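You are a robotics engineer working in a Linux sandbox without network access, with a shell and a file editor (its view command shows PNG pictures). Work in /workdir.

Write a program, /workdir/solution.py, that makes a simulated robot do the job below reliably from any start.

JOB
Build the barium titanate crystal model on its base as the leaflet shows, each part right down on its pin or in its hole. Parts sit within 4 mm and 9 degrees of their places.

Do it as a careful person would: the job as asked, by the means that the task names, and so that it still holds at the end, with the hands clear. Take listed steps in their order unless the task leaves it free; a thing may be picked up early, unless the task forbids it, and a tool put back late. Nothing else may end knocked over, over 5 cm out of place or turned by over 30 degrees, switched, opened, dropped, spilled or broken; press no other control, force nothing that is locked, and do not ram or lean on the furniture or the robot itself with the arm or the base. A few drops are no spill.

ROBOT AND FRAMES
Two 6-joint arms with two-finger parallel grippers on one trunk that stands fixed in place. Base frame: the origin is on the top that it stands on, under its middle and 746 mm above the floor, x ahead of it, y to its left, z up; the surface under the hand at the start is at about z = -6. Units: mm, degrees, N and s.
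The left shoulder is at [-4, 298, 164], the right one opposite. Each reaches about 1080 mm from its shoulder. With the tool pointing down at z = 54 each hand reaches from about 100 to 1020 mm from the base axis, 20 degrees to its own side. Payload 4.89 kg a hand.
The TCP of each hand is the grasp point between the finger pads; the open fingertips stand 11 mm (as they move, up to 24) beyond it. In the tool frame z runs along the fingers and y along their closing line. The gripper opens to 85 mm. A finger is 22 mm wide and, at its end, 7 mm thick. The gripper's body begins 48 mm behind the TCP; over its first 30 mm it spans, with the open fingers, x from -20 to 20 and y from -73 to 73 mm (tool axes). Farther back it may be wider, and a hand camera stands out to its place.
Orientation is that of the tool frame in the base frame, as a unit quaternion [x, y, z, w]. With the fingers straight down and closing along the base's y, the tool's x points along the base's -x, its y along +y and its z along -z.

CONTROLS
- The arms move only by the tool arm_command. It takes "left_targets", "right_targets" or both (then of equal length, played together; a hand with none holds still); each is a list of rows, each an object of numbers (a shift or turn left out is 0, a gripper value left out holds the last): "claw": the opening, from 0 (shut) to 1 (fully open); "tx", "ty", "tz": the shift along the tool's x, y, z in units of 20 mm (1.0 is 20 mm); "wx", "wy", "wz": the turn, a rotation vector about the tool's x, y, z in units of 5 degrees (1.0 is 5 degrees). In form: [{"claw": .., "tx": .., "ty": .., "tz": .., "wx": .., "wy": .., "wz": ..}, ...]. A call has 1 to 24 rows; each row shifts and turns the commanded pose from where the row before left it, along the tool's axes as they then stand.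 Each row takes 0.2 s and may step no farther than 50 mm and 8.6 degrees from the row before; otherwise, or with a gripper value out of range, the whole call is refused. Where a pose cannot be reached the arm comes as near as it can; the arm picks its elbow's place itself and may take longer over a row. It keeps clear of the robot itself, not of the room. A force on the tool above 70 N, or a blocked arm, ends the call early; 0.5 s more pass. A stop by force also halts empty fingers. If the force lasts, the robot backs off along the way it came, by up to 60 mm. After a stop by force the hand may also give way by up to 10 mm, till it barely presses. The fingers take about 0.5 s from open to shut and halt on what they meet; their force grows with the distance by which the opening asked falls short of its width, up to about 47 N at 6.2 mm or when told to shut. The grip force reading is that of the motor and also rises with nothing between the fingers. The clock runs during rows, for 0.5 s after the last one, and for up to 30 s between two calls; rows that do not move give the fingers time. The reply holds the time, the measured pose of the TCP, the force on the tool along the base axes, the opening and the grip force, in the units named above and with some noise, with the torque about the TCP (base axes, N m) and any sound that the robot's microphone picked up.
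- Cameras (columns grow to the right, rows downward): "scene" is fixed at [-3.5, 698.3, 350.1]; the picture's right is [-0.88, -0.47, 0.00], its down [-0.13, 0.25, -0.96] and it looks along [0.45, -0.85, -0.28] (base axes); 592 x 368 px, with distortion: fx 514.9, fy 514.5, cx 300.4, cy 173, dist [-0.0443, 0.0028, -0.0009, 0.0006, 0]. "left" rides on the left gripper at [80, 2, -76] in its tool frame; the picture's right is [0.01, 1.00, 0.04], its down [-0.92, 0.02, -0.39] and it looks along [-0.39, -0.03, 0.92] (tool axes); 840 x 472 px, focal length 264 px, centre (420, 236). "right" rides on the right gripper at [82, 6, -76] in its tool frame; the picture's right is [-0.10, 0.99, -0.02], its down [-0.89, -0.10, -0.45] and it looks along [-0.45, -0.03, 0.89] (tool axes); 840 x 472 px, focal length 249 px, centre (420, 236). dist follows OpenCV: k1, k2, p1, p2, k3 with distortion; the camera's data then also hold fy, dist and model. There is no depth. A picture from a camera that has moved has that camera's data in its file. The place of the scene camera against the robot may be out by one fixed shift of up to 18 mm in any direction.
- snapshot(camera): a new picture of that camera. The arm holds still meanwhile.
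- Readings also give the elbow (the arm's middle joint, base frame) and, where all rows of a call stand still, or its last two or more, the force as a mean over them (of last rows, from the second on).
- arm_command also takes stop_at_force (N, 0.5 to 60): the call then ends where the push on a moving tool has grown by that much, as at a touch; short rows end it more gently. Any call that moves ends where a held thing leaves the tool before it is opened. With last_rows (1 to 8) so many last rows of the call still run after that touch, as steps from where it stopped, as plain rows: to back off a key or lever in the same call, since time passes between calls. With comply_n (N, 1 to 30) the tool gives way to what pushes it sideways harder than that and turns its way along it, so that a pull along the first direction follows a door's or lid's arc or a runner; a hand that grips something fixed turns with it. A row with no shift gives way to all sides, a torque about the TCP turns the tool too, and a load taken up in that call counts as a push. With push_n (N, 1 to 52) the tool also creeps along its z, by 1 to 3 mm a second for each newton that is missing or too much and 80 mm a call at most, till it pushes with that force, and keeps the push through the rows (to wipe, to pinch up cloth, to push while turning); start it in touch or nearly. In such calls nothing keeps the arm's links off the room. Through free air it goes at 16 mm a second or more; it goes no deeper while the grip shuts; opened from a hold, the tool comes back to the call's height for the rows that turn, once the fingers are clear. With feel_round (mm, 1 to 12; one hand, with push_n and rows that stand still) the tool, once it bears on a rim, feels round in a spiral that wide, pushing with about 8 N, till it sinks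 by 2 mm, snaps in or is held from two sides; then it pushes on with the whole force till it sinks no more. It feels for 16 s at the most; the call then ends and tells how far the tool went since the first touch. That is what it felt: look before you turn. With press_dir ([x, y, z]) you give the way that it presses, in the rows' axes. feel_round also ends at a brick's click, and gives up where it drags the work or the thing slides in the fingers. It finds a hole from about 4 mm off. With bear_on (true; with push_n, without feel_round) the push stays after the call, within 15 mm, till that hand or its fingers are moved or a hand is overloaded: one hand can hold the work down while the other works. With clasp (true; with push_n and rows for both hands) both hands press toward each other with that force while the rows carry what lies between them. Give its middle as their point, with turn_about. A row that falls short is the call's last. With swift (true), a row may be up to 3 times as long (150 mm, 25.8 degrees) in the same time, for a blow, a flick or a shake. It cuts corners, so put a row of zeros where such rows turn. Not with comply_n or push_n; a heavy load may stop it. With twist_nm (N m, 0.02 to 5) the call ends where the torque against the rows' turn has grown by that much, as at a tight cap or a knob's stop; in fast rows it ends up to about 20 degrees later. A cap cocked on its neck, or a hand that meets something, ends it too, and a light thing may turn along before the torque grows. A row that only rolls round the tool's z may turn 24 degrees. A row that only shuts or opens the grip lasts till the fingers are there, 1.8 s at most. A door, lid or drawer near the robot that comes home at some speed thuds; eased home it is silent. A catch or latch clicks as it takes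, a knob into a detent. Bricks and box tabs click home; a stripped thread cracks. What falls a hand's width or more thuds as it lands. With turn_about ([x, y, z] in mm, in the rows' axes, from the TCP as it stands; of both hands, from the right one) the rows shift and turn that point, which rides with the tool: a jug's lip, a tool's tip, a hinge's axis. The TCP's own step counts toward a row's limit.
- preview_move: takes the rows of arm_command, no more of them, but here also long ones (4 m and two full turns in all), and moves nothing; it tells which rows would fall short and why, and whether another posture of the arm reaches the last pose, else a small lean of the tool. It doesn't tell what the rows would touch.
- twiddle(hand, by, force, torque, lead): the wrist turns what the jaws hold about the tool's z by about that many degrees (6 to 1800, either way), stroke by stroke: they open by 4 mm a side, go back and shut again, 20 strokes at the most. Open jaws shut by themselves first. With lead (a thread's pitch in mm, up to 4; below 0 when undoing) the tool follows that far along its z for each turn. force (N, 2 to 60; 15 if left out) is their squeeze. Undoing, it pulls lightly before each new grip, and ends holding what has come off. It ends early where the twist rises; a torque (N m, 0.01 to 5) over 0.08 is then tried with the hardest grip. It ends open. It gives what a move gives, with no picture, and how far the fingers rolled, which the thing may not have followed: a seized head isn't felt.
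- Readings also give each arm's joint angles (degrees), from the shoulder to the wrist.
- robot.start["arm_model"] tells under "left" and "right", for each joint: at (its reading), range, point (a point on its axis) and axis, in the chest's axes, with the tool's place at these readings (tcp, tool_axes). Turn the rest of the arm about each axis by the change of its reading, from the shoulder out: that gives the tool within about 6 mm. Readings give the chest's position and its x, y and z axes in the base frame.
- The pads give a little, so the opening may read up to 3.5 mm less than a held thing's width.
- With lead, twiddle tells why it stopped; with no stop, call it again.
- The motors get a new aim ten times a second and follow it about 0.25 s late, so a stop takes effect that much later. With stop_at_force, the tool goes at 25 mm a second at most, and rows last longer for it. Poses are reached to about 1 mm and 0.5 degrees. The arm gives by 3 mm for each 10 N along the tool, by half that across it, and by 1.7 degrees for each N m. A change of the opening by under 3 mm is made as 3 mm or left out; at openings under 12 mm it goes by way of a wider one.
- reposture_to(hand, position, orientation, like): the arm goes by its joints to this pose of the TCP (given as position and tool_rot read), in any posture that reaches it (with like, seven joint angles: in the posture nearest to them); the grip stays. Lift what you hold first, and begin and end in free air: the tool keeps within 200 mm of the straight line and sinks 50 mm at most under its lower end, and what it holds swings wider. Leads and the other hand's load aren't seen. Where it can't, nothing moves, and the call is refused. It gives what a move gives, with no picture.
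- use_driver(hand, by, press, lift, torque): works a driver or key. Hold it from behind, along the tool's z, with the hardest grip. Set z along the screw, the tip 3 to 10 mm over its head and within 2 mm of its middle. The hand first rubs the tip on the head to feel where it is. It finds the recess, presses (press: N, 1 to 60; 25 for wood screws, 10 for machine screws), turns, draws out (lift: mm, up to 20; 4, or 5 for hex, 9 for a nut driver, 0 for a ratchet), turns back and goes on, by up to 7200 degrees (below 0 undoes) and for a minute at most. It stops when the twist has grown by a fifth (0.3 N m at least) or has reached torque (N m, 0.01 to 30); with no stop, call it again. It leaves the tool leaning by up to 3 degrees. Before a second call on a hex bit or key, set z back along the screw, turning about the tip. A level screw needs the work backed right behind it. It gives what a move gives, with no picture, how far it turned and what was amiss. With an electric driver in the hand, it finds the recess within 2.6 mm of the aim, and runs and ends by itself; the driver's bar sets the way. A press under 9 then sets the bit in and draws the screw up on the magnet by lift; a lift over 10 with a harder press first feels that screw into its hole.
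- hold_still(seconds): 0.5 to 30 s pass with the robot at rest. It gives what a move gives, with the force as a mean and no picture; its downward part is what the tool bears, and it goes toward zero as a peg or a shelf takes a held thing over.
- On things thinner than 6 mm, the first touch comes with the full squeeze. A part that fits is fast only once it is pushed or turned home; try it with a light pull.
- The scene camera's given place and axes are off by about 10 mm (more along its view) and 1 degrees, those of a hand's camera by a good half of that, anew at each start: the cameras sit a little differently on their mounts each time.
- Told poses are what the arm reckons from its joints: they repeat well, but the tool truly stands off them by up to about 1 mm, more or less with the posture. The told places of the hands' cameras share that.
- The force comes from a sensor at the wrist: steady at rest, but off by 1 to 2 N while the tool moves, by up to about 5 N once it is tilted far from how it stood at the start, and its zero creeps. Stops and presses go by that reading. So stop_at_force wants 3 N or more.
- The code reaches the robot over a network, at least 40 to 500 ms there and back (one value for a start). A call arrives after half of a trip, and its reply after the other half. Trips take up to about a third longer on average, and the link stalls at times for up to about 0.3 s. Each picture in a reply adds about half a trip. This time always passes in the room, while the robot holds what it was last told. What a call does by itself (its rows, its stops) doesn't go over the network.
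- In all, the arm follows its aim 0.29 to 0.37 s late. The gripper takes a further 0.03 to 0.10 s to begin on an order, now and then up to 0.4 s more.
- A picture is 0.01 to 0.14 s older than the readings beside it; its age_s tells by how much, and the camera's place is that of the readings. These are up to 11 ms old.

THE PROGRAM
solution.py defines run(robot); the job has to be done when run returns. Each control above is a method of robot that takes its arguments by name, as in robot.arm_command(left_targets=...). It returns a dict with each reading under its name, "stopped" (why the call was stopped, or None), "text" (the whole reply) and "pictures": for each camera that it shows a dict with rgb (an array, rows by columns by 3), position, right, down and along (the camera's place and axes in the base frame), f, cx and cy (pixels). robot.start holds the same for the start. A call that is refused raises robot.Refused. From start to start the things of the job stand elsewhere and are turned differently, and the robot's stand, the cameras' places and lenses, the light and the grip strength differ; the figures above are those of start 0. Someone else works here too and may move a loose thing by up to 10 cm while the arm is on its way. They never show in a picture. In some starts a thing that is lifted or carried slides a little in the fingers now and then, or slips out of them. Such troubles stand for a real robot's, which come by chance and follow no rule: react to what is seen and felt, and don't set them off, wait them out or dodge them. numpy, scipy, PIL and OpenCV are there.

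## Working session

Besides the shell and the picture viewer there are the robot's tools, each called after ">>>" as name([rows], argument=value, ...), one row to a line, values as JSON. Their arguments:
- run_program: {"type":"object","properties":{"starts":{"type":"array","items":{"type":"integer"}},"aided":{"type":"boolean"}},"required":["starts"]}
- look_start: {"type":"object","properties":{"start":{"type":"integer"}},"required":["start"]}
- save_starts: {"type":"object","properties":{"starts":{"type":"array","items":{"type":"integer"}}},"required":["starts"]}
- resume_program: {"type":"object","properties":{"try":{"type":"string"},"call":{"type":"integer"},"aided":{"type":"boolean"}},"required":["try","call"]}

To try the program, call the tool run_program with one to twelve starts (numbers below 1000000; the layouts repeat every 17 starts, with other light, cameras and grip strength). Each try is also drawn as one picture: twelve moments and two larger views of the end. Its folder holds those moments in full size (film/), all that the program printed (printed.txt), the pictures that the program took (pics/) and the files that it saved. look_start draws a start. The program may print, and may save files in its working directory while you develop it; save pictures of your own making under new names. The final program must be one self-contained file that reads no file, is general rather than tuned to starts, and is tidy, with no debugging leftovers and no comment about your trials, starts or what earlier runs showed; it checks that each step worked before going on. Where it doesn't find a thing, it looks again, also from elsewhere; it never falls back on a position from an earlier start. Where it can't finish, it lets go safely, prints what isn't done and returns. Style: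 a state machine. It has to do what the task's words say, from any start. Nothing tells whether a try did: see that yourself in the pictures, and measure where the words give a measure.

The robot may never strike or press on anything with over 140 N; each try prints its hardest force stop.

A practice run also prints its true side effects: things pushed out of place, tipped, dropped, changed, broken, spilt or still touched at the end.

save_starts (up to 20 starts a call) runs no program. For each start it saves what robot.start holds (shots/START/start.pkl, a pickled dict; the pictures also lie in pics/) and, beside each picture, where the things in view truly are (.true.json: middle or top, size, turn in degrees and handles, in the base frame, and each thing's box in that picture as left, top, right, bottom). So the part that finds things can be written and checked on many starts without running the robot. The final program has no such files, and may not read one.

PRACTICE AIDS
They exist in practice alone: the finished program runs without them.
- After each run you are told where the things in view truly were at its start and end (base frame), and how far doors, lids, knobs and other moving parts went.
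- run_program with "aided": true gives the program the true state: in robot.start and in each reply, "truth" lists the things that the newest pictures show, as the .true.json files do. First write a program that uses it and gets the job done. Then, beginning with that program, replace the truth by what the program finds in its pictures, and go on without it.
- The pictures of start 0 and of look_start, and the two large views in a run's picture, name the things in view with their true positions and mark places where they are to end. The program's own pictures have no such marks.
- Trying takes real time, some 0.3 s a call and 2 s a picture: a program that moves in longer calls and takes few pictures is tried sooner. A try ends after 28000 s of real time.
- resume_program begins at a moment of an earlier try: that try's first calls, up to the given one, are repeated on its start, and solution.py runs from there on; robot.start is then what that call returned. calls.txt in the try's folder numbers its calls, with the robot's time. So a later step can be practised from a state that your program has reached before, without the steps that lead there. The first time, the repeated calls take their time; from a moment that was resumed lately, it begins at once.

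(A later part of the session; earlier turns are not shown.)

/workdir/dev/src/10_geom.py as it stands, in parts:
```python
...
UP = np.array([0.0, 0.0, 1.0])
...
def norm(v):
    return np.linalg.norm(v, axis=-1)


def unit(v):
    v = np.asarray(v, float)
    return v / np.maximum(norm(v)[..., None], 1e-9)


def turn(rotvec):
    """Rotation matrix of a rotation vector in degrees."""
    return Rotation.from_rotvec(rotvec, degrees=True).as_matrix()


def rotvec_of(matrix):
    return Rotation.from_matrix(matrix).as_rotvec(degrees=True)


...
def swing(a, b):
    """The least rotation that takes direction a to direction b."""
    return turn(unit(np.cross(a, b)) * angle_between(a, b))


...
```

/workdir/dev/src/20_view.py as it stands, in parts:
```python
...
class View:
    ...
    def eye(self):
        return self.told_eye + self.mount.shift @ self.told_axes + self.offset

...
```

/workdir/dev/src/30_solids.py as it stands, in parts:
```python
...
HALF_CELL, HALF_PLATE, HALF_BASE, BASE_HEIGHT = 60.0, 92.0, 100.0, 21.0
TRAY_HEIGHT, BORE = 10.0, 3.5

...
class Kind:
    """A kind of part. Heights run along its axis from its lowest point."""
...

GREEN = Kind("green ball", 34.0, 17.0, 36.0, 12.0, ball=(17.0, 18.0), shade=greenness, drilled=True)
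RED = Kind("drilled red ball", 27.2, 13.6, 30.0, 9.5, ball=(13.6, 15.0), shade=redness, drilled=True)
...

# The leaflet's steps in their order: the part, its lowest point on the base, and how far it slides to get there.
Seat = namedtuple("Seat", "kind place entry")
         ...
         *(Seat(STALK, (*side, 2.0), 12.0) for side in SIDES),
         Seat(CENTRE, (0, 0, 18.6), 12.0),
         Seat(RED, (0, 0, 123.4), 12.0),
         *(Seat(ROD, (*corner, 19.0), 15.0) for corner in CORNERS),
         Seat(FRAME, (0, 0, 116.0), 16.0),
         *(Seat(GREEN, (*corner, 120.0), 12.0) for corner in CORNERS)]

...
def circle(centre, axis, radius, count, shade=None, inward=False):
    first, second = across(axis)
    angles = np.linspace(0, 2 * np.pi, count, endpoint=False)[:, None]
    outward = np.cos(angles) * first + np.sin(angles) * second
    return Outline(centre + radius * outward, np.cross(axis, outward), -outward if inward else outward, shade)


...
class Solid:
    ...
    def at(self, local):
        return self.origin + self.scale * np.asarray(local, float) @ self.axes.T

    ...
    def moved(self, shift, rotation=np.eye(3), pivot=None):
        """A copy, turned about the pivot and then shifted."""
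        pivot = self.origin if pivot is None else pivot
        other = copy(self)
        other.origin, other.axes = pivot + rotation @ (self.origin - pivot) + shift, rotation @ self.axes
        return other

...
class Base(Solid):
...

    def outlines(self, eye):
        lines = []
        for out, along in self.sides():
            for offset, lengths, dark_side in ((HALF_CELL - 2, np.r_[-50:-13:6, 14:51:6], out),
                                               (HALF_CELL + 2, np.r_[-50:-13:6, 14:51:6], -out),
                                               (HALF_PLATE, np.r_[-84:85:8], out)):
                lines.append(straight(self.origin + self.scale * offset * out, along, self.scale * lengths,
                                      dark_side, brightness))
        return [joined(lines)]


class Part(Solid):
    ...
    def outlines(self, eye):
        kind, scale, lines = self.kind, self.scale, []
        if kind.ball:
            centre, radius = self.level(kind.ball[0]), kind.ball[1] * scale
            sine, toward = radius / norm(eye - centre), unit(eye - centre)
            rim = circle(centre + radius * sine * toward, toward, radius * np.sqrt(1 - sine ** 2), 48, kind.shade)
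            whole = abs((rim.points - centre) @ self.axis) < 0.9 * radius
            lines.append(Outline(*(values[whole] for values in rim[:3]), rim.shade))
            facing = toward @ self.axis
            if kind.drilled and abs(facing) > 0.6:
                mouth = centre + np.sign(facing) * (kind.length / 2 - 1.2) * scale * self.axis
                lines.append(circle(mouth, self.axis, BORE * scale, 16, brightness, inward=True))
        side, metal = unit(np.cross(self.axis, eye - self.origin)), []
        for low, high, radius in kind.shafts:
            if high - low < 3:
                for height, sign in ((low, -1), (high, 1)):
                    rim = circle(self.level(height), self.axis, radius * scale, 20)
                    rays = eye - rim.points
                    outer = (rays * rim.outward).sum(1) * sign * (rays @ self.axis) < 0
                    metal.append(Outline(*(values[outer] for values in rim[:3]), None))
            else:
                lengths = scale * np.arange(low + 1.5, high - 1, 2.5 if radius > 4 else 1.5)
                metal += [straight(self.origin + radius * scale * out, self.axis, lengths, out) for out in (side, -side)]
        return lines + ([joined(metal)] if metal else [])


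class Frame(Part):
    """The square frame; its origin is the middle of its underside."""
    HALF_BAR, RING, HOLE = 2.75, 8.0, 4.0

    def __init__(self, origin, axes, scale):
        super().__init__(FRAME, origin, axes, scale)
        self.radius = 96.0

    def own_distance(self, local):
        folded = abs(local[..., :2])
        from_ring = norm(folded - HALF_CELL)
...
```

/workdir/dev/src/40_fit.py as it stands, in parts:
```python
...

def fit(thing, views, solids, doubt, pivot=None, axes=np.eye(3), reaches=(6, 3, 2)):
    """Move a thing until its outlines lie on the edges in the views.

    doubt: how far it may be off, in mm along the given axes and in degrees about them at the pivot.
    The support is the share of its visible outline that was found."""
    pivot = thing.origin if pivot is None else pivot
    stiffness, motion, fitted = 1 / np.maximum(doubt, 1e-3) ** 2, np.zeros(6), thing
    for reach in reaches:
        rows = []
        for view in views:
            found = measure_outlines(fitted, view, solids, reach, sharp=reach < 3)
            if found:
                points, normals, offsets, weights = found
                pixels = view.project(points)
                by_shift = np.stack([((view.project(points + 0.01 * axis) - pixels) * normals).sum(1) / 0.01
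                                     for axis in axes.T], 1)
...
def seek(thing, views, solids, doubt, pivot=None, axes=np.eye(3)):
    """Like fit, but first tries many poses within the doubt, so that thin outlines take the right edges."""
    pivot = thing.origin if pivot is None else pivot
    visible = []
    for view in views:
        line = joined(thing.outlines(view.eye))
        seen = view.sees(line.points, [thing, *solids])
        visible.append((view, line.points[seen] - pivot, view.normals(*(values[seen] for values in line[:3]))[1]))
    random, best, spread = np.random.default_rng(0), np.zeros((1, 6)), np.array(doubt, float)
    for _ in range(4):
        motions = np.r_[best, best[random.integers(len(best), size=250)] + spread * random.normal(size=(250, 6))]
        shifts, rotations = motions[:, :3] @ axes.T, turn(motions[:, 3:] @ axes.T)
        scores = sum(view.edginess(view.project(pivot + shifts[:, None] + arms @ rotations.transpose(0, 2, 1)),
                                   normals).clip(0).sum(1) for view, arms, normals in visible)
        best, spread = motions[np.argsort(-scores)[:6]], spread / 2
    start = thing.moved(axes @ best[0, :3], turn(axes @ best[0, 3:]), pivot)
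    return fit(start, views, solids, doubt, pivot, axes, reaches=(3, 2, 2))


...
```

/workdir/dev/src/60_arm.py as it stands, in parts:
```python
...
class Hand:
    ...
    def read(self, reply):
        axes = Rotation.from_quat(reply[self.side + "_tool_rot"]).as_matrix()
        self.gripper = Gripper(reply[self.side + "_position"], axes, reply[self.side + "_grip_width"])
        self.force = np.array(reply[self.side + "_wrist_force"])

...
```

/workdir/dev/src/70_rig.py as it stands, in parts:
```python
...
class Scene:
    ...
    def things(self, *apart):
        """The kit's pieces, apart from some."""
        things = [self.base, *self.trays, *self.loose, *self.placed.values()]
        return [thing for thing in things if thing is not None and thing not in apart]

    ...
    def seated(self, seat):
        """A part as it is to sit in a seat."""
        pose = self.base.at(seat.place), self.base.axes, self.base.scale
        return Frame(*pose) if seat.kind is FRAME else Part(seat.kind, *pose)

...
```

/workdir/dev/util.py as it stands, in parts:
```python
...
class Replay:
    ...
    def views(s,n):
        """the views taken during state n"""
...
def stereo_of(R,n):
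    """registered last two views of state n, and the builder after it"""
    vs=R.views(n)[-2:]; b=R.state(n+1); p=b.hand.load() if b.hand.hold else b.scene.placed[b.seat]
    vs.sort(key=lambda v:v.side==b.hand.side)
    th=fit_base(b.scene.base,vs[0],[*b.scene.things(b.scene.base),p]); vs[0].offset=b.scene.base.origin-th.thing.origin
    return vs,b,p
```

View /workdir/tmp/a.png

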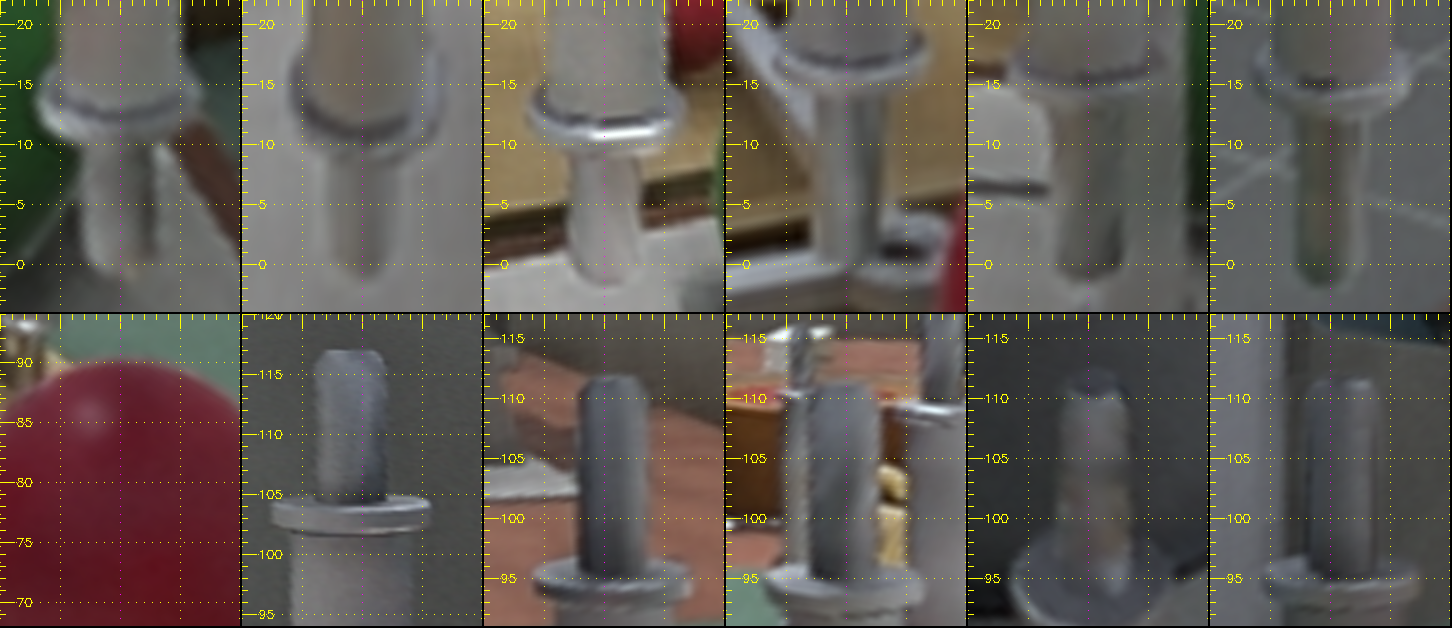

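```bash
cd /workdir; python - <<'E'
p='dev/src/30_solids.py'; s=open(p).read()
a=s.index('GREEN = Kind('); b=s.index("# The leaflet's steps")
s=s[:a]+'''GREEN = Kind("green ball", 34.0, 17.0, 36.0, 10.5, ball=(17.0, 18.0), shade=greenness, drilled=True)
RED = Kind("drilled red ball", 27.2, 13.6, 30.0, 8.5, ball=(13.6, 15.0), shade=redness, drilled=True)
STALK = Kind("stalked red ball", 90.0, 75.0, 30.0, 16.0, ((0, 12, 2.9), (12, 14, 6.5), (14, 61, 5)),
             (75.0, 15.0), redness, (((6, 10, 12), 6, steeliness), ((20, 28, 36), 5, woodiness)), reversible=False)
CENTRE = Kind("blue centre ball", 118.0, 104.4, 13.0, 22.0,
              ((0, 12.6, 2.9), (12.6, 14.6, 6.5), (14.6, 103.4, 5), (103.4, 105.4, 6.5), (105.4, 118, 2.9)),
              (59.0, 12.0), blueness,
              (((6, 10, 12), 6, steeliness), ((22, 30, 80, 88), 5, woodiness), ((105, 109, 114), 5, steeliness)))
ROD = Kind("corner rod", 113.0, 96.0, 13.0, 22.0,
           ((0, 16, 2.9), (16, 18, 6.5), (18, 95, 5), (95, 97, 6.5), (97, 113, 2.9)),
           marks=(((7, 11, 15), 6, steeliness), ((32, 56, 80), 5, woodiness), ((96, 102, 109), 5, steeliness)))
FRAME = Kind("square frame", 5.0, 2.5, 5.0, 9.0)

'''+s[b:]
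s=s.replace("Seat(CENTRE, (0, 0, 18.6), 12.0)","Seat(CENTRE, (0, 0, 18.0), 12.6)").replace("Seat(RED, (0, 0, 123.4), 12.0)","Seat(RED, (0, 0, 123.4), 12.6)")
s=s.replace("(*corner, 19.0), 15.0","(*corner, 18.0), 16.0").replace("(0, 0, 116.0), 16.0","(0, 0, 115.0), 16.0").replace("(*corner, 120.0), 12.0","(*corner, 120.0), 11.0")
s=s.replace("HALF_BAR, RING, HOLE = 2.75, 8.0, 4.0","HALF_BAR, RING, HOLE = 2.5, 8.0, 4.5").replace("TRAY_HEIGHT, BORE = 10.0, 3.5","TRAY_HEIGHT, BORE, CHAMFER, CHAMFER_DEPTH = 10.0, 3.2, 4.2, 1.6")
a=s.index("            facing = toward @ self.axis"); b=s.index("        side, metal =")
s=s[:a]+'''            if kind.drilled and abs(toward @ self.axis) > 0.6:
                lines.append(self.bore(eye))
'''+s[b:]
s=s.replace('''    def outlines(self, eye):
        kind, scale, lines''','''    def bore(self, eye):
        """The outline of the dark bore, as far as the chamfer's rim lets it show."""
        end = self.axis * np.sign((eye - self.centre) @ self.axis)
        mouth = self.centre + self.kind.length / 2 * self.scale * end
        rim = circle(CHAMFER_DEPTH * ((eye - mouth) / ((eye - mouth) @ end) - end), end, BORE, 16, brightness, True)
        shown = unit(rim.points) * np.minimum(norm(rim.points), CHAMFER)[:, None]
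        return rim._replace(points=mouth + self.scale * shown)

    def outlines(self, eye):
        kind, scale, lines''')
open(p,'w').write(s)
p='dev/src/40_fit.py'; s=open(p).read()
s=s.replace("def fit(thing, views, solids, doubt, pivot=None, axes=np.eye(3), reaches=(6, 3, 2)):","def fit(thing, views, solids, doubt, pivot=None, axes=np.eye(3), reaches=(6, 3, 2), motion=np.zeros(6)):")
s=s.replace("    stiffness, motion, fitted = 1 / np.maximum(doubt, 1e-3) ** 2, np.zeros(6), thing\n","    stiffness = 1 / np.maximum(doubt, 1e-3) ** 2\n    fitted = thing.moved(axes @ motion[:3], turn(axes @ motion[3:]), pivot)\n")
s=s.replace('''        best, spread = motions[np.argsort(-scores)[:6]], spread / 2
    start = thing.moved(axes @ best[0, :3], turn(axes @ best[0, 3:]), pivot)
    return fit(start, views, solids, doubt, pivot, axes, reaches=(3, 2, 2))''','''        scores = scores - 0.5 * ((motions / np.maximum(doubt, 1e-3)) ** 2).sum(1)
        best, spread = motions[np.argsort(-scores)[:6]], spread / 2
    return fit(thing, views, solids, doubt, pivot, axes, (3, 2, 2), best[0])''')
open(p,'w').write(s)
E
cat > dev/t15.py <<'E'
exec(open('dev/util.py').read())
rng=np.random.default_rng(1)
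for folder in sys.argv[1:]:
    R=Replay(folder)
    for n,(c,name,_) in enumerate(R.states[:99]):
        if name not in('ALIGN','INSERT','RELEASE') or len(R.views(n))<2: continue
        vs,b,p=stereo_of(R,n); g=b.hand.gripper
        if name=='RELEASE':
            f=seek(p,vs,b.scene.things(p),[1,1,2,3,3,.5],p.centre); w=seek(p.moved(np.array([9,9,14.])),vs,b.scene.things(p),[1,1,2,1.5,1.5,.5],p.centre)
        else:
            f=seek(p,vs,b.scene.things(),[1.5,.5,1.5,3,3,1],g.at(10*UP),g.axes); w=seek(p.moved(np.array([9,9,-14.])),vs,b.scene.things(),[1.5,.5,1.5,1,2,1],g.at(10*UP),g.axes)
        if name=='ALIGN': print('\n'+p.kind.name[:6],end=' ')
        print(name[0],'%.2f/%.2f'%(f.support,w.support),(rotvec_of(swing(UP,f.thing.axis))@g.axes)[:2].round(1),((f.thing.centre-b.scene.seated(b.seat).centre)@g.axes).round(1) if name!='ALIGN' else '',end=' ')
E
python dev/t15.py runs/007_start0 runs/007_start5
```

```text
drille A 0.70/0.09 [-1.  -1.1]  I 0.80/0.12 [-1.3  0.7] [ 1.   0.  -0.3] R 0.70/0.17 [-0.1  2.5] [0.3 0.1 0.8] 
green  A 0.72/0.15 [0.2 1.1]  I 0.73/0.14 [0.2 2.1] [ 0.8 -0.2  0.3] R 0.64/0.05 [-1.1 -0.2] [-0.5  0.3  0.3] 
green  A 0.72/0.12 [-0.5  2. ]  
green  A 0.76/0.12 [1.2 0.1]  I 0.86/0.07 [-0.6  0.8] [ 1.4  0.1 -0.5] R 0.71/0.04 [ 0.4 -0.8] [-0.3  0.4 -0.6] 
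green  A 0.85/0.11 [-1.6  0.5]  I 0.76/0.08 [0.7 2.4] [ 0.7  0.2 -0.4] R 0.70/0.06 [0.  2.8] [0.  0.2 0.9] 
green  A 0.90/0.14 [-0.6  0.6]  
drille A 0.71/0.12 [-2.4  1.6]  I 0.83/0.13 [1.3 0.2] [ 1.   0.3 -0.4] R 0.74/0.09 [0.8 1.6] [-0.1 -0.4  0.9] 
green  A 0.72/0.06 [-1.4  2.6]  I 0.84/0.14 [-0.5 -0.7] [ 1.5  0.  -0.8] R 0.74/0.20 [0.1 1.5] [-0.1  0.   0.3] 
green  A 0.80/0.15 [-0.9  0.3]  I 0.89/0.10 [-0.1  2.5] [0.5 0.1 0.2] R 0.68/0.11 [0.5 0.4] [-0.4  0.   0.7] 
green  A 0.76/0.06 [-2.7  1.9]  I 0.61/0.04 [-1.3 -1.6] [-0.2 -0.1  0.1] R 0.75/0.05 [ 0.4 -1.4] [-0.5 -0.2  0.2] 
green  A 0.82/0.08 [-1.7  0.6]  I 0.70/0.07 [-1.7 -0.4] [-0.7  0.1  0.4] R 0.80/0.25 [0.5 0.1] [-0.3  0.2  0.8] 
stalke A 0.66/0.31 [0.8 0.1]  I 0.73/0.32 [0.1 0.4] [-0.3  0.3  0.5] R 0.73/0.16 [0.1 0.3] [-0.2  0.3 -0. ] 
stalke A 0.74/0.22 [-0.6 -1.4]  I 0.74/0.19 [ 0.1 -0.3] [ 0.1 -0.1  0. ] R 0.79/0.18 [0.  0.5] [-0.1 -0.1  0.6] 
stalke A 0.69/0.27 [-0.4  1.6]  I 0.68/0.13 [ 0.3 -0.7] [ 0.6  0.1 -0. ] R 0.79/0.14 [0.1 0.2] [ 0.3  0.1 -0. ] 
stalke A 0.69/0.26 [ 0.4 -1.2]  I 0.69/0.28 [ 0.3 -0.1] [-0.3 -0.1  0.4] R 0.79/0.13 [-0.1  0. ] [ 0.  -0.2  0.9] 
blue c A 0.60/0.19 [-0.7 -1.3]  I 0.72/0.18 [ 0.1 -0. ] [-0.9  0.3  1.4] R 0.77/0.22 [0.1 0.1] [-0.9  0.3  1.5] 
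drille A 0.83/0.16 [0.2 2.8]  I 0.87/0.09 [-0.2 -1.6] [ 1.   0.8 -0.1] R 0.74/0.18 [-0.4 -0.8] [-0.6  0.5  0.2] 
corner A 0.79/0.28 [0.3 1. ]  I 0.74/0.40 [0.  0.1] [-0.5  0.3  0.7] R 0.81/0.17 [-0.1  0.1] [-0.6  0.3  1.2] 
corner A 0.72/0.37 [ 0.3 -0.2]  I 0.79/0.35 [-0.3 -0.1] [ 0.1 -0.7  1.1] R 0.80/0.30 [-0.1  0.1] [ 0.1 -0.6  1.4] 
corner A 0.68/0.33 [0.4 1.2]  I 0.59/0.27 [ 0.2 -1.8] [1.  0.1 0.8] R 0.65/0.19 [-0.2 -0.6] [0.1 0.  0.3] 
corner A 0.61/0.33 [0.7 2. ]  I 0.74/0.37 [-0.1 -0.3] [-0.7  0.6  1.5] R 0.66/0.24 [-0.1  0.2] [-0.6  0.5  0.1] 
square A 0.70/0.24 [0.3 0.2]  I 0.62/0.28 [-0.2  0.1] [-1.3  1.6  1.9] 
```

```bash
cd /workdir && ls dev dev/src runs && wc -l dev/src/*.py
```

```text
dev:
base.py
build.py
cal0.py
cal1.py
devtail.py
fake.py
hand0.py
mont.py
show6.py
src
t1.py
t10.py
t11.py
t12.py
t13.py
t14.py
t15.py
t2.py
t3.py
t4.py
t5.py
t6.py
t7.py
t8.py
t9.py
util.py
v1.py

dev/src:
10_geom.py
20_view.py
30_solids.py
35_gripper.py
40_fit.py
50_find.py
60_arm.py
70_rig.py
80_grasp.py
90_job.py

runs:
002_start0
003_start0
005_start0
006_start1
006_start10
006_start11
006_start13
006_start15
006_start16
006_start3
006_start4
006_start5
006_start6
006_start8
006_start9
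007_start0
007_start3
007_start5
  100 dev/src/10_geom.py
  142 dev/src/20_view.py
  297 dev/src/30_solids.py
   92 dev/src/35_gripper.py
  154 dev/src/40_fit.py
  247 dev/src/50_find.py
  133 dev/src/60_arm.py
  167 dev/src/70_rig.py
   85 dev/src/80_grasp.py
  291 dev/src/90_job.py
 1708 total
```

```bash
cd /workdir && cat dev/src/0*.py dev/src/10_geom.py dev/src/20_view.py dev/src/30_solids.py 2>/dev/null
```

```text
import heapq
from collections import namedtuple
from copy import copy
from dataclasses import dataclass, replace
from enum import Enum, auto
from functools import lru_cache
from itertools import islice, product

import cv2
import numpy as np
from scipy.ndimage import gaussian_filter1d
from scipy.optimize import least_squares
from scipy.spatial.transform import Rotation

UP = np.array([0.0, 0.0, 1.0])


# ---------------------------------------------------------------- geometry

def norm(v):
    return np.linalg.norm(v, axis=-1)


def unit(v):
    v = np.asarray(v, float)
    return v / np.maximum(norm(v)[..., None], 1e-9)


def turn(rotvec):
    """Rotation matrix of a rotation vector in degrees."""
    return Rotation.from_rotvec(rotvec, degrees=True).as_matrix()


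def rotvec_of(matrix):
    return Rotation.from_matrix(matrix).as_rotvec(degrees=True)


def heading(degrees):
    a = np.radians(degrees)
    return np.stack([np.cos(a), np.sin(a), np.zeros_like(a)], -1)


def bearing(v):
    return np.degrees(np.arctan2(v[1], v[0]))


def wrap(degrees, period=360.0):
    return (degrees + period / 2) % period - period / 2


def angle_between(a, b):
    return np.degrees(np.arctan2(norm(np.cross(a, b)), np.dot(a, b)))


def swing(a, b):
    """The least rotation that takes direction a to direction b."""
    return turn(unit(np.cross(a, b)) * angle_between(a, b))


def across(axis):
    """Two unit vectors square to an axis and to each other."""
    first = unit(np.cross(axis, [0.28, 0.94, 0.19]))
    return first, np.cross(axis, first)


def tool_axes(yaw, pitch=0.0):
    """Tool pointing down; at yaw 0 its camera is on the robot's side, and pitch raises the camera."""
    return turn([0, 0, yaw]) @ np.diag([-1.0, 1.0, -1.0]) @ turn([0, pitch, 0])


def tool_yaw(axes):
    return wrap(bearing(axes[:, 1]) - 90.0)


def upright(axis):
    """Axes whose z is the given direction."""
    return np.stack([*across(axis), axis], 1)


def directions(bearings, elevations):
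    """Unit vectors for every pair of a bearing and an elevation."""
    rise = np.radians(np.atleast_1d(elevations))[:, None, None]
    return (np.cos(rise) * heading(np.atleast_1d(bearings)) + np.sin(rise) * UP).reshape(-1, 3)


def summits(image, spacing, least):
    """Row and column of each local maximum above some height, the highest first."""
    image = image.astype(np.float32)
    places = np.argwhere((image == cv2.dilate(image, np.ones((spacing, spacing), np.uint8))) & (image > least))
    return places[np.argsort(-image[tuple(places.T)])]


def peak(scores, margin=1):
    """Sub-sample place and height of the greatest value in each row."""
    i = scores[:, margin:-margin].argmax(1) + margin
    rows = np.arange(len(i))
    before, top, after = scores[rows, i - 1], scores[rows, i], scores[rows, i + 1]
    return i + np.clip((before - after) / np.minimum(2 * (before - 2 * top + after), -1e-9), -1, 1), top


# ---------------------------------------------------------------- pictures

def brightness(rgb):
    return rgb @ np.array([0.299, 0.587, 0.114], np.float32)


def whiteness(rgb):
    return rgb.min(-1)


def greenness(rgb):
    return (rgb[..., 1] - np.maximum(rgb[..., 0], rgb[..., 2])) / (rgb[..., 1] + 12)


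def redness(rgb):
    return (rgb[..., 0] - np.maximum(rgb[..., 1], rgb[..., 2])) / (rgb[..., 0] + 12)


def blueness(rgb):
    return (rgb[..., 2] - np.maximum(rgb[..., 0], 0.75 * rgb[..., 1])) / (rgb[..., 2] + 12)


def warmth(rgb):
    return (rgb[..., 0] - rgb[..., 2]) / (rgb[..., 0] + 12)


def steeliness(rgb):
    return np.clip((0.2 - np.maximum(warmth(rgb), 3 * (rgb[..., 1] - rgb[..., ::2].mean(-1)) / (rgb[..., 1] + 12)))
                   / 0.1, 0, 1)


def woodiness(rgb):
    return np.clip(np.minimum(warmth(rgb) - 0.04, 0.5 - redness(rgb)) / 0.1, 0, 1)


def unhidden(eye, points, solids):
    """Which points have none of the solids between them and an eye."""
    seen, ranges, rays = np.ones(len(points), bool), norm(eye - points), unit(eye - points)
    steps = np.r_[0.7:10:0.7, 10:330:2.5]
    for solid in solids:
        centre, radius = solid.bounds()
        along = ((centre - points) * rays).sum(1)
        near = np.flatnonzero(seen & (norm(centre - points) ** 2 - along ** 2 < radius ** 2) & (along > -radius))
        if len(near):
            ray, step = np.nonzero((abs(steps - along[near, None]) < radius) & (steps < ranges[near, None] - 50))
            blocked = solid.distance(points[near[ray]] + steps[step, None] * rays[near[ray]]) < -0.25
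            seen[near[ray[blocked]]] = False
    return seen


class Mount:
    """How a hand camera really sits against its told place, and the gains that undo its colour cast."""

    def __init__(self):
        self.set(np.zeros(6))
        self.gains = np.ones(3, np.float32)

    def set(self, error):
        self.error = np.array(error, float)
        self.shift, self.rotation = self.error[:3], turn(self.error[3:])


class View:
    """One picture of a hand camera with its corrected place, and the grippers as they then stood."""

    def __init__(self, picture, mount, grippers=()):
        self.raw = np.asarray(picture["rgb"], np.float32)
        self.told_axes = np.array([picture["right"], picture["down"], picture["along"]], float)
        self.told_eye = np.array(picture["position"], float)
        self.focal = picture["f"]
        self.middle = np.array([picture["cx"], picture["cy"]]) - 0.5
        self.size = np.array(self.raw.shape[1::-1])
        self.mount = mount
        self.grippers = list(grippers)
        self.offset = np.zeros(3)
        self.balance()

    def balance(self):
        self.rgb = self.raw * self.mount.gains
        smooth = cv2.GaussianBlur(np.log(self.rgb + 25), (0, 0), 0.8)
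        self.slopes = [cv2.Sobel(smooth, cv2.CV_32F, *order, scale=0.125) for order in ((1, 0), (0, 1))]

    @property
    def eye(self):
        return self.told_eye + self.mount.shift @ self.told_axes + self.offset

    @property
    def axes(self):
        return self.mount.rotation @ self.told_axes

    def project(self, points):
        local = (points - self.eye) @ self.axes.T
        return local[..., :2] / np.maximum(local[..., 2:], 1e-3) * self.focal + self.middle

    def inside(self, pixels, margin=4):
        return ((pixels > margin) & (pixels < self.size - 1 - margin)).all(-1)

    def sample(self, pixels, image=None):
        image = self.rgb if image is None else image
        flat = np.clip(pixels, -9, 9999).astype(np.float32).reshape(-1, 2)
        grid = np.pad(flat, ((0, 1024 - len(flat) % 1024), (0, 0))).reshape(-1, 1024, 2)
        values = cv2.remap(image, grid, None, cv2.INTER_LINEAR, borderMode=cv2.BORDER_REPLICATE)
        return values.reshape(-1, *image.shape[2:])[:len(flat)].reshape(pixels.shape[:-1] + image.shape[2:])

    def colours(self, points):
        return self.sample(self.project(points))

    def sees(self, points, solids):
        """Which points lie in the picture with none of the solids or grippers before them."""
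        seen = self.inside(self.project(points))
        seen[seen] = unhidden(self.eye, points[seen], [*solids, *self.grippers])
        return seen

    def normals(self, points, tangents, outward):
        """Pixels of points on an outline, and the outline's outward normals in the picture."""
        pixels = self.project(points)
        normals = unit(self.project(points + 0.1 * tangents) - pixels)[..., ::-1] * [1, -1]
        side = ((self.project(points + 0.1 * outward) - pixels) * normals).sum(-1)
        return pixels, normals * np.where(side < 0, -1, 1)[..., None]

    def edginess(self, pixels, normals):
        """From -1 to 1: how much the picture changes across an outline rather than along it."""
        du, dv = (self.sample(pixels, slope) for slope in self.slopes)
        nu, nv = normals[..., :1].astype(np.float32), normals[..., 1:].astype(np.float32)
        return np.tanh((norm(du * nu + dv * nv) - 2 * norm(dv * nu - du * nv)) / 0.06) * self.inside(pixels, 1)

    def edges(self, pixels, normals, reach, shade=None):
        """The edge within reach along each normal, where shade falls or, with no shade, any colour changes.

        Gives the offsets in pixels and weights from 0 to 1."""
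        offsets = np.arange(-reach - 3, reach + 3.01, 0.25)
        aside = np.arange(-1, 2)[:, None] * (normals[:, ::-1] * [1, -1])[:, None, None]
        rgb = self.sample(pixels[:, None, None] + offsets[:, None, None] * normals[:, None, None] + aside).mean(2)
        if shade is None:
            fall = norm(gaussian_filter1d(rgb, 3, axis=1, order=1)) / 6
        else:
            fall = -gaussian_filter1d(shade(rgb), 3, axis=1, order=1) / (2.5 if shade is brightness else 0.008)
        place, steepness = peak(fall, 12)
        offset = offsets[0] + 0.25 * place
        return offset, np.clip(1.25 * steepness - 0.25, 0, 1) * (abs(offset) < reach - 0.2)


# ---------------------------------------------------------------- the kit

# The kit's measures in mm at scale 1; its scale is measured on the base.
HALF_CELL, HALF_PLATE, HALF_BASE, BASE_HEIGHT = 60.0, 92.0, 100.0, 21.0
TRAY_HEIGHT, BORE, CHAMFER, CHAMFER_DEPTH = 10.0, 3.2, 4.2, 1.6


@dataclass(frozen=True)
class Kind:
    """A kind of part. Heights run along its axis from its lowest point."""
    name: str
    length: float
    grip_height: float
    grip_width: float
    bite: float             # how far the fingertips reach past the grip
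    shafts: tuple = ()      # (from, to, radius)
    ball: tuple = None      # (height, radius)
    shade: object = None    # the measure of the ball's colour
    marks: tuple = ()       # (heights, radius, material) by which a shaft is told
    drilled: bool = False
    reversible: bool = True


GREEN = Kind("green ball", 34.0, 17.0, 36.0, 10.5, ball=(17.0, 18.0), shade=greenness, drilled=True)
RED = Kind("drilled red ball", 27.2, 13.6, 30.0, 8.5, ball=(13.6, 15.0), shade=redness, drilled=True)
STALK = Kind("stalked red ball", 90.0, 75.0, 30.0, 16.0, ((0, 12, 2.9), (12, 14, 6.5), (14, 61, 5)),
             (75.0, 15.0), redness, (((6, 10, 12), 6, steeliness), ((20, 28, 36), 5, woodiness)), reversible=False)
CENTRE = Kind("blue centre ball", 118.0, 104.4, 13.0, 22.0,
              ((0, 12.6, 2.9), (12.6, 14.6, 6.5), (14.6, 103.4, 5), (103.4, 105.4, 6.5), (105.4, 118, 2.9)),
              (59.0, 12.0), blueness,
              (((6, 10, 12), 6, steeliness), ((22, 30, 80, 88), 5, woodiness), ((105, 109, 114), 5, steeliness)))
ROD = Kind("corner rod", 113.0, 96.0, 13.0, 22.0,
           ((0, 16, 2.9), (16, 18, 6.5), (18, 95, 5), (95, 97, 6.5), (97, 113, 2.9)),
           marks=(((7, 11, 15), 6, steeliness), ((32, 56, 80), 5, woodiness), ((96, 102, 109), 5, steeliness)))
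FRAME = Kind("square frame", 5.0, 2.5, 5.0, 9.0)

# The leaflet's steps in their order: the part, its lowest point on the base, and how far it slides to get there.
Seat = namedtuple("Seat", "kind place entry")
CORNERS = [(x, y) for x in (HALF_CELL, -HALF_CELL) for y in (HALF_CELL, -HALF_CELL)]
SIDES = [(HALF_CELL, 0), (0, HALF_CELL), (0, -HALF_CELL), (-HALF_CELL, 0)]
SEATS = [Seat(RED, (0, 0, 3.4), 12.0),
         *(Seat(GREEN, (*corner, 0.0), 14.5) for corner in CORNERS),
         *(Seat(STALK, (*side, 2.0), 12.0) for side in SIDES),
         Seat(CENTRE, (0, 0, 18.0), 12.6),
         Seat(RED, (0, 0, 123.4), 12.6),
         *(Seat(ROD, (*corner, 18.0), 16.0) for corner in CORNERS),
         Seat(FRAME, (0, 0, 115.0), 16.0),
         *(Seat(GREEN, (*corner, 120.0), 11.0) for corner in CORNERS)]

Outline = namedtuple("Outline", "points tangents outward shade")


def box_distance(offsets, half):
    beyond = abs(offsets) - half
    return norm(np.maximum(beyond, 0)) + np.minimum(beyond.max(-1), 0)


def cylinder_distance(radial, height, low, high, radius):
    return box_distance(np.stack([radial, height - (low + high) / 2], -1), [radius, (high - low) / 2])


def circle(centre, axis, radius, count, shade=None, inward=False):
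    first, second = across(axis)
    angles = np.linspace(0, 2 * np.pi, count, endpoint=False)[:, None]
    outward = np.cos(angles) * first + np.sin(angles) * second
    return Outline(centre + radius * outward, np.cross(axis, outward), -outward if inward else outward, shade)


def straight(start, tangent, lengths, outward, shade=None):
    points = start + np.asarray(lengths)[:, None] * tangent
    return Outline(points, np.broadcast_to(tangent, points.shape), np.broadcast_to(outward, points.shape), shade)


def joined(outlines):
    return Outline(*(np.concatenate([line[i] for line in outlines]) for i in range(3)), outlines[0].shade)


class Solid:
    """A rigid thing with a pose. Subclasses give its signed distance in its own axes and its outlines."""
    middle, radius = np.zeros(3), 1e4

    def __init__(self, origin, axes, scale=1.0):
        self.origin, self.axes, self.scale = np.array(origin, float), np.array(axes, float), scale

    @property
    def axis(self):
        return self.axes[:, 2]

    def at(self, local):
        return self.origin + self.scale * np.asarray(local, float) @ self.axes.T

    def local(self, points):
        return (points - self.origin) @ self.axes / self.scale

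    def bounds(self):
        return self.at(self.middle), self.radius * self.scale

    def distance(self, points):
        return self.own_distance(self.local(points)) * self.scale

    def moved(self, shift, rotation=np.eye(3), pivot=None):
        """A copy, turned about the pivot and then shifted."""
        pivot = self.origin if pivot is None else pivot
        other = copy(self)
        other.origin, other.axes = pivot + rotation @ (self.origin - pivot) + shift, rotation @ self.axes
        return other

    def carried(self, old, new):
        """A copy that has gone along with something from its old pose to its new one."""
        return self.moved(new.origin - old.origin, new.axes @ old.axes.T, old.origin)

    def sides(self):
        """Outward direction and tangent of each of the four sides."""
        x, y = self.axes[:, 0], self.axes[:, 1]
        return (x, y), (y, -x), (-x, -y), (-y, x)


class Box(Solid):
    def __init__(self, origin, axes, half):
        super().__init__(origin, axes)
        self.half = np.array(half, float)
        self.radius = norm(self.half)

    def own_distance(self, local):
        return box_distance(local, self.half)


class Base(Solid):
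    """The model's base; its origin is the middle of the white plate."""
    radius = 145.0

    @property
    def table(self):
        return self.origin[2] - BASE_HEIGHT * self.scale

    def own_distance(self, local):
        folded, height = abs(local[..., :2]), local[..., 2]
        pins = np.minimum(norm(folded), norm(folded - HALF_CELL))
        sockets = np.minimum(norm(folded - [HALF_CELL, 0]), norm(folded - [0, HALF_CELL]))
        board = box_distance(local + UP * BASE_HEIGHT / 2, [HALF_BASE, HALF_BASE, BASE_HEIGHT / 2])
        return np.minimum.reduce([board, cylinder_distance(pins, height, 0, 15, 3),
                                  cylinder_distance(sockets, height, 0, 14, 8)])

    def outlines(self, eye):
        lines = []
        for out, along in self.sides():
            for offset, lengths, dark_side in ((HALF_CELL - 2, np.r_[-50:-13:6, 14:51:6], out),
                                               (HALF_CELL + 2, np.r_[-50:-13:6, 14:51:6], -out),
                                               (HALF_PLATE, np.r_[-84:85:8], out)):
                lines.append(straight(self.origin + self.scale * offset * out, along, self.scale * lengths,
                                      dark_side, brightness))
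        return [joined(lines)]


class Part(Solid):
    """A ball or rod of the kit, round about its z axis."""

    def __init__(self, kind, origin, axes, scale):
        super().__init__(origin, axes, scale)
        self.kind = kind
        self.middle, self.radius = UP * kind.length / 2, kind.length / 2 + 3

    def level(self, height):
        return self.at(UP * height)

    @property
    def centre(self):
        return self.at(self.middle)

    @property
    def tilt(self):
        return angle_between(self.axis, UP)

    def feet(self):
        """The points that go onto pins or into holes."""
        return self.origin[None]

    def reversed(self):
        return self.moved(0, turn(180 * self.axes[:, 0]), self.centre)

    def own_distance(self, local):
        radial, height = norm(local[..., :2]), local[..., 2]
        distances = [cylinder_distance(radial, height, *shaft) for shaft in self.kind.shafts]
        if self.kind.ball:
            ball = np.hypot(radial, height - self.kind.ball[0]) - self.kind.ball[1]
            distances.append(np.maximum(ball, 6 - radial) if self.kind.drilled else ball)
        return np.minimum.reduce(distances)

    def cloud(self):
        """Spheres that fill the part: centres and radii."""
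        beads = [(h, radius) for low, high, radius in self.kind.shafts for h in np.arange(low + 1, high, 5)]
        heights, radii = np.array(beads + ([self.kind.ball] if self.kind.ball else [])).T
        return self.at(heights[:, None] * UP), radii * self.scale

    def bore(self, eye):
        """The outline of the dark bore, as far as the chamfer's rim lets it show."""
        end = self.axis * np.sign((eye - self.centre) @ self.axis)
        mouth = self.centre + self.kind.length / 2 * self.scale * end
        rim = circle(CHAMFER_DEPTH * ((eye - mouth) / ((eye - mouth) @ end) - end), end, BORE, 16, brightness, True)
        shown = unit(rim.points) * np.minimum(norm(rim.points), CHAMFER)[:, None]
        return rim._replace(points=mouth + self.scale * shown)

    def outlines(self, eye):
        kind, scale, lines = self.kind, self.scale, []
        if kind.ball:
            centre, radius = self.level(kind.ball[0]), kind.ball[1] * scale
            sine, toward = radius / norm(eye - centre), unit(eye - centre)
            rim = circle(centre + radius * sine * toward, toward, radius * np.sqrt(1 - sine ** 2), 48, kind.shade)
            whole = abs((rim.points - centre) @ self.axis) < 0.9 * radius
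            lines.append(Outline(*(values[whole] for values in rim[:3]), rim.shade))
            if kind.drilled and abs(toward @ self.axis) > 0.6:
                lines.append(self.bore(eye))
        side, metal = unit(np.cross(self.axis, eye - self.origin)), []
        for low, high, radius in kind.shafts:
            if high - low < 3:
                for height, sign in ((low, -1), (high, 1)):
                    rim = circle(self.level(height), self.axis, radius * scale, 20)
                    rays = eye - rim.points
                    outer = (rays * rim.outward).sum(1) * sign * (rays @ self.axis) < 0
                    metal.append(Outline(*(values[outer] for values in rim[:3]), None))
            else:
                lengths = scale * np.arange(low + 1.5, high - 1, 2.5 if radius > 4 else 1.5)
                metal += [straight(self.origin + radius * scale * out, self.axis, lengths, out) for out in (side, -side)]
        return lines + ([joined(metal)] if metal else [])


class Frame(Part):
    """The square frame; its origin is the middle of its underside."""
    HALF_BAR, RING, HOLE = 2.5, 8.0, 4.5

    def __init__(self, origin, axes, scale):
        super().__init__(FRAME, origin, axes, scale)
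        self.radius = 96.0

    def own_distance(self, local):
        folded = abs(local[..., :2])
        from_ring = norm(folded - HALF_CELL)
        flat = np.minimum(abs(box_distance(folded, HALF_CELL)) - self.HALF_BAR, from_ring - self.RING)
        beyond = np.stack([np.maximum(flat, self.HOLE - from_ring),
                           abs(local[..., 2] - FRAME.length / 2) - FRAME.length / 2], -1)
        return norm(np.maximum(beyond, 0)) + np.minimum(beyond.max(-1), 0)

    def feet(self):
        return np.array([self.origin + HALF_CELL * self.scale * (out + along) for out, along in self.sides()])

    def cloud(self):
        lengths = np.arange(-HALF_CELL, HALF_CELL, 6)
        points = [self.centre + self.scale * (HALF_CELL * out + lengths[:, None] * along) for out, along in self.sides()]
        return np.concatenate(points), np.tile(np.where(lengths == -HALF_CELL, self.RING, 3.5), 4)

    def outlines(self, eye):
        lines, scale = [], self.scale
        for (out, along), ring in zip(self.sides(), self.feet()):
            for sign in (1, -1):
                start = self.origin + scale * (HALF_CELL + sign * self.HALF_BAR) * out
                lines.append(straight(start, along, scale * np.r_[-49:50:4.9], sign * out))
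            lines.append(circle(ring, self.axis, self.RING * scale, 20))
        flat = joined(lines)
        from_above = (eye - self.origin) @ self.axis > 0
        upper = (((eye - flat.points) * flat.outward).sum(1) < 0) == from_above
        points = flat.points + upper[:, None] * FRAME.length * scale * self.axis
        free = self.distance(flat.points + flat.outward + self.axis) > 0.5
        return [Outline(points[free], flat.tangents[free], flat.outward[free], None)]


class Tray(Solid):
    """A wooden tray; its origin is the middle of its top. Posts are (x, y, radius, height) on it."""
    HALF = np.array([115.0, 140.0])
    radius, posts, battens = 185.0, (), ()

    def own_distance(self, local):
        distances = [box_distance(local + UP * TRAY_HEIGHT / 2, [*self.HALF, TRAY_HEIGHT / 2])]
        distances += [box_distance(local - [0, y, 6.5], [75, 4, 6.5]) for y in self.battens]
        distances += [cylinder_distance(norm(local[..., :2] - [x, y]), local[..., 2], 0, height, radius)
                      for x, y, radius, height in self.posts]
        return np.minimum.reduce(distances)

    def outlines(self, eye):
        lines = []
        for i, (out, along) in enumerate(self.sides()):
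            start = self.origin + self.scale * self.HALF[i % 2] * out
            if (eye - start) @ out > 0:
                start = start - UP * TRAY_HEIGHT * self.scale
            lines.append(straight(start, along, self.scale * self.HALF[1 - i % 2] * np.r_[-0.9:0.91:0.1], out, warmth))
        return [joined(lines)]


class BallTray(Tray):
    posts = (*((x, y, 2.5, 11) for x in (-78, -6) for y in (-105, -35, 35, 105)),
             (72, -85, 2.5, 11), (72, 85, 2.5, 11), (72, 0, 9, 14))


class RodTray(Tray):
    posts = tuple((x, y, 9, height) for x in (-90, -30, 30, 90) for y, height in ((45, 17), (110, 14)))
    battens = (-97, -27)
```

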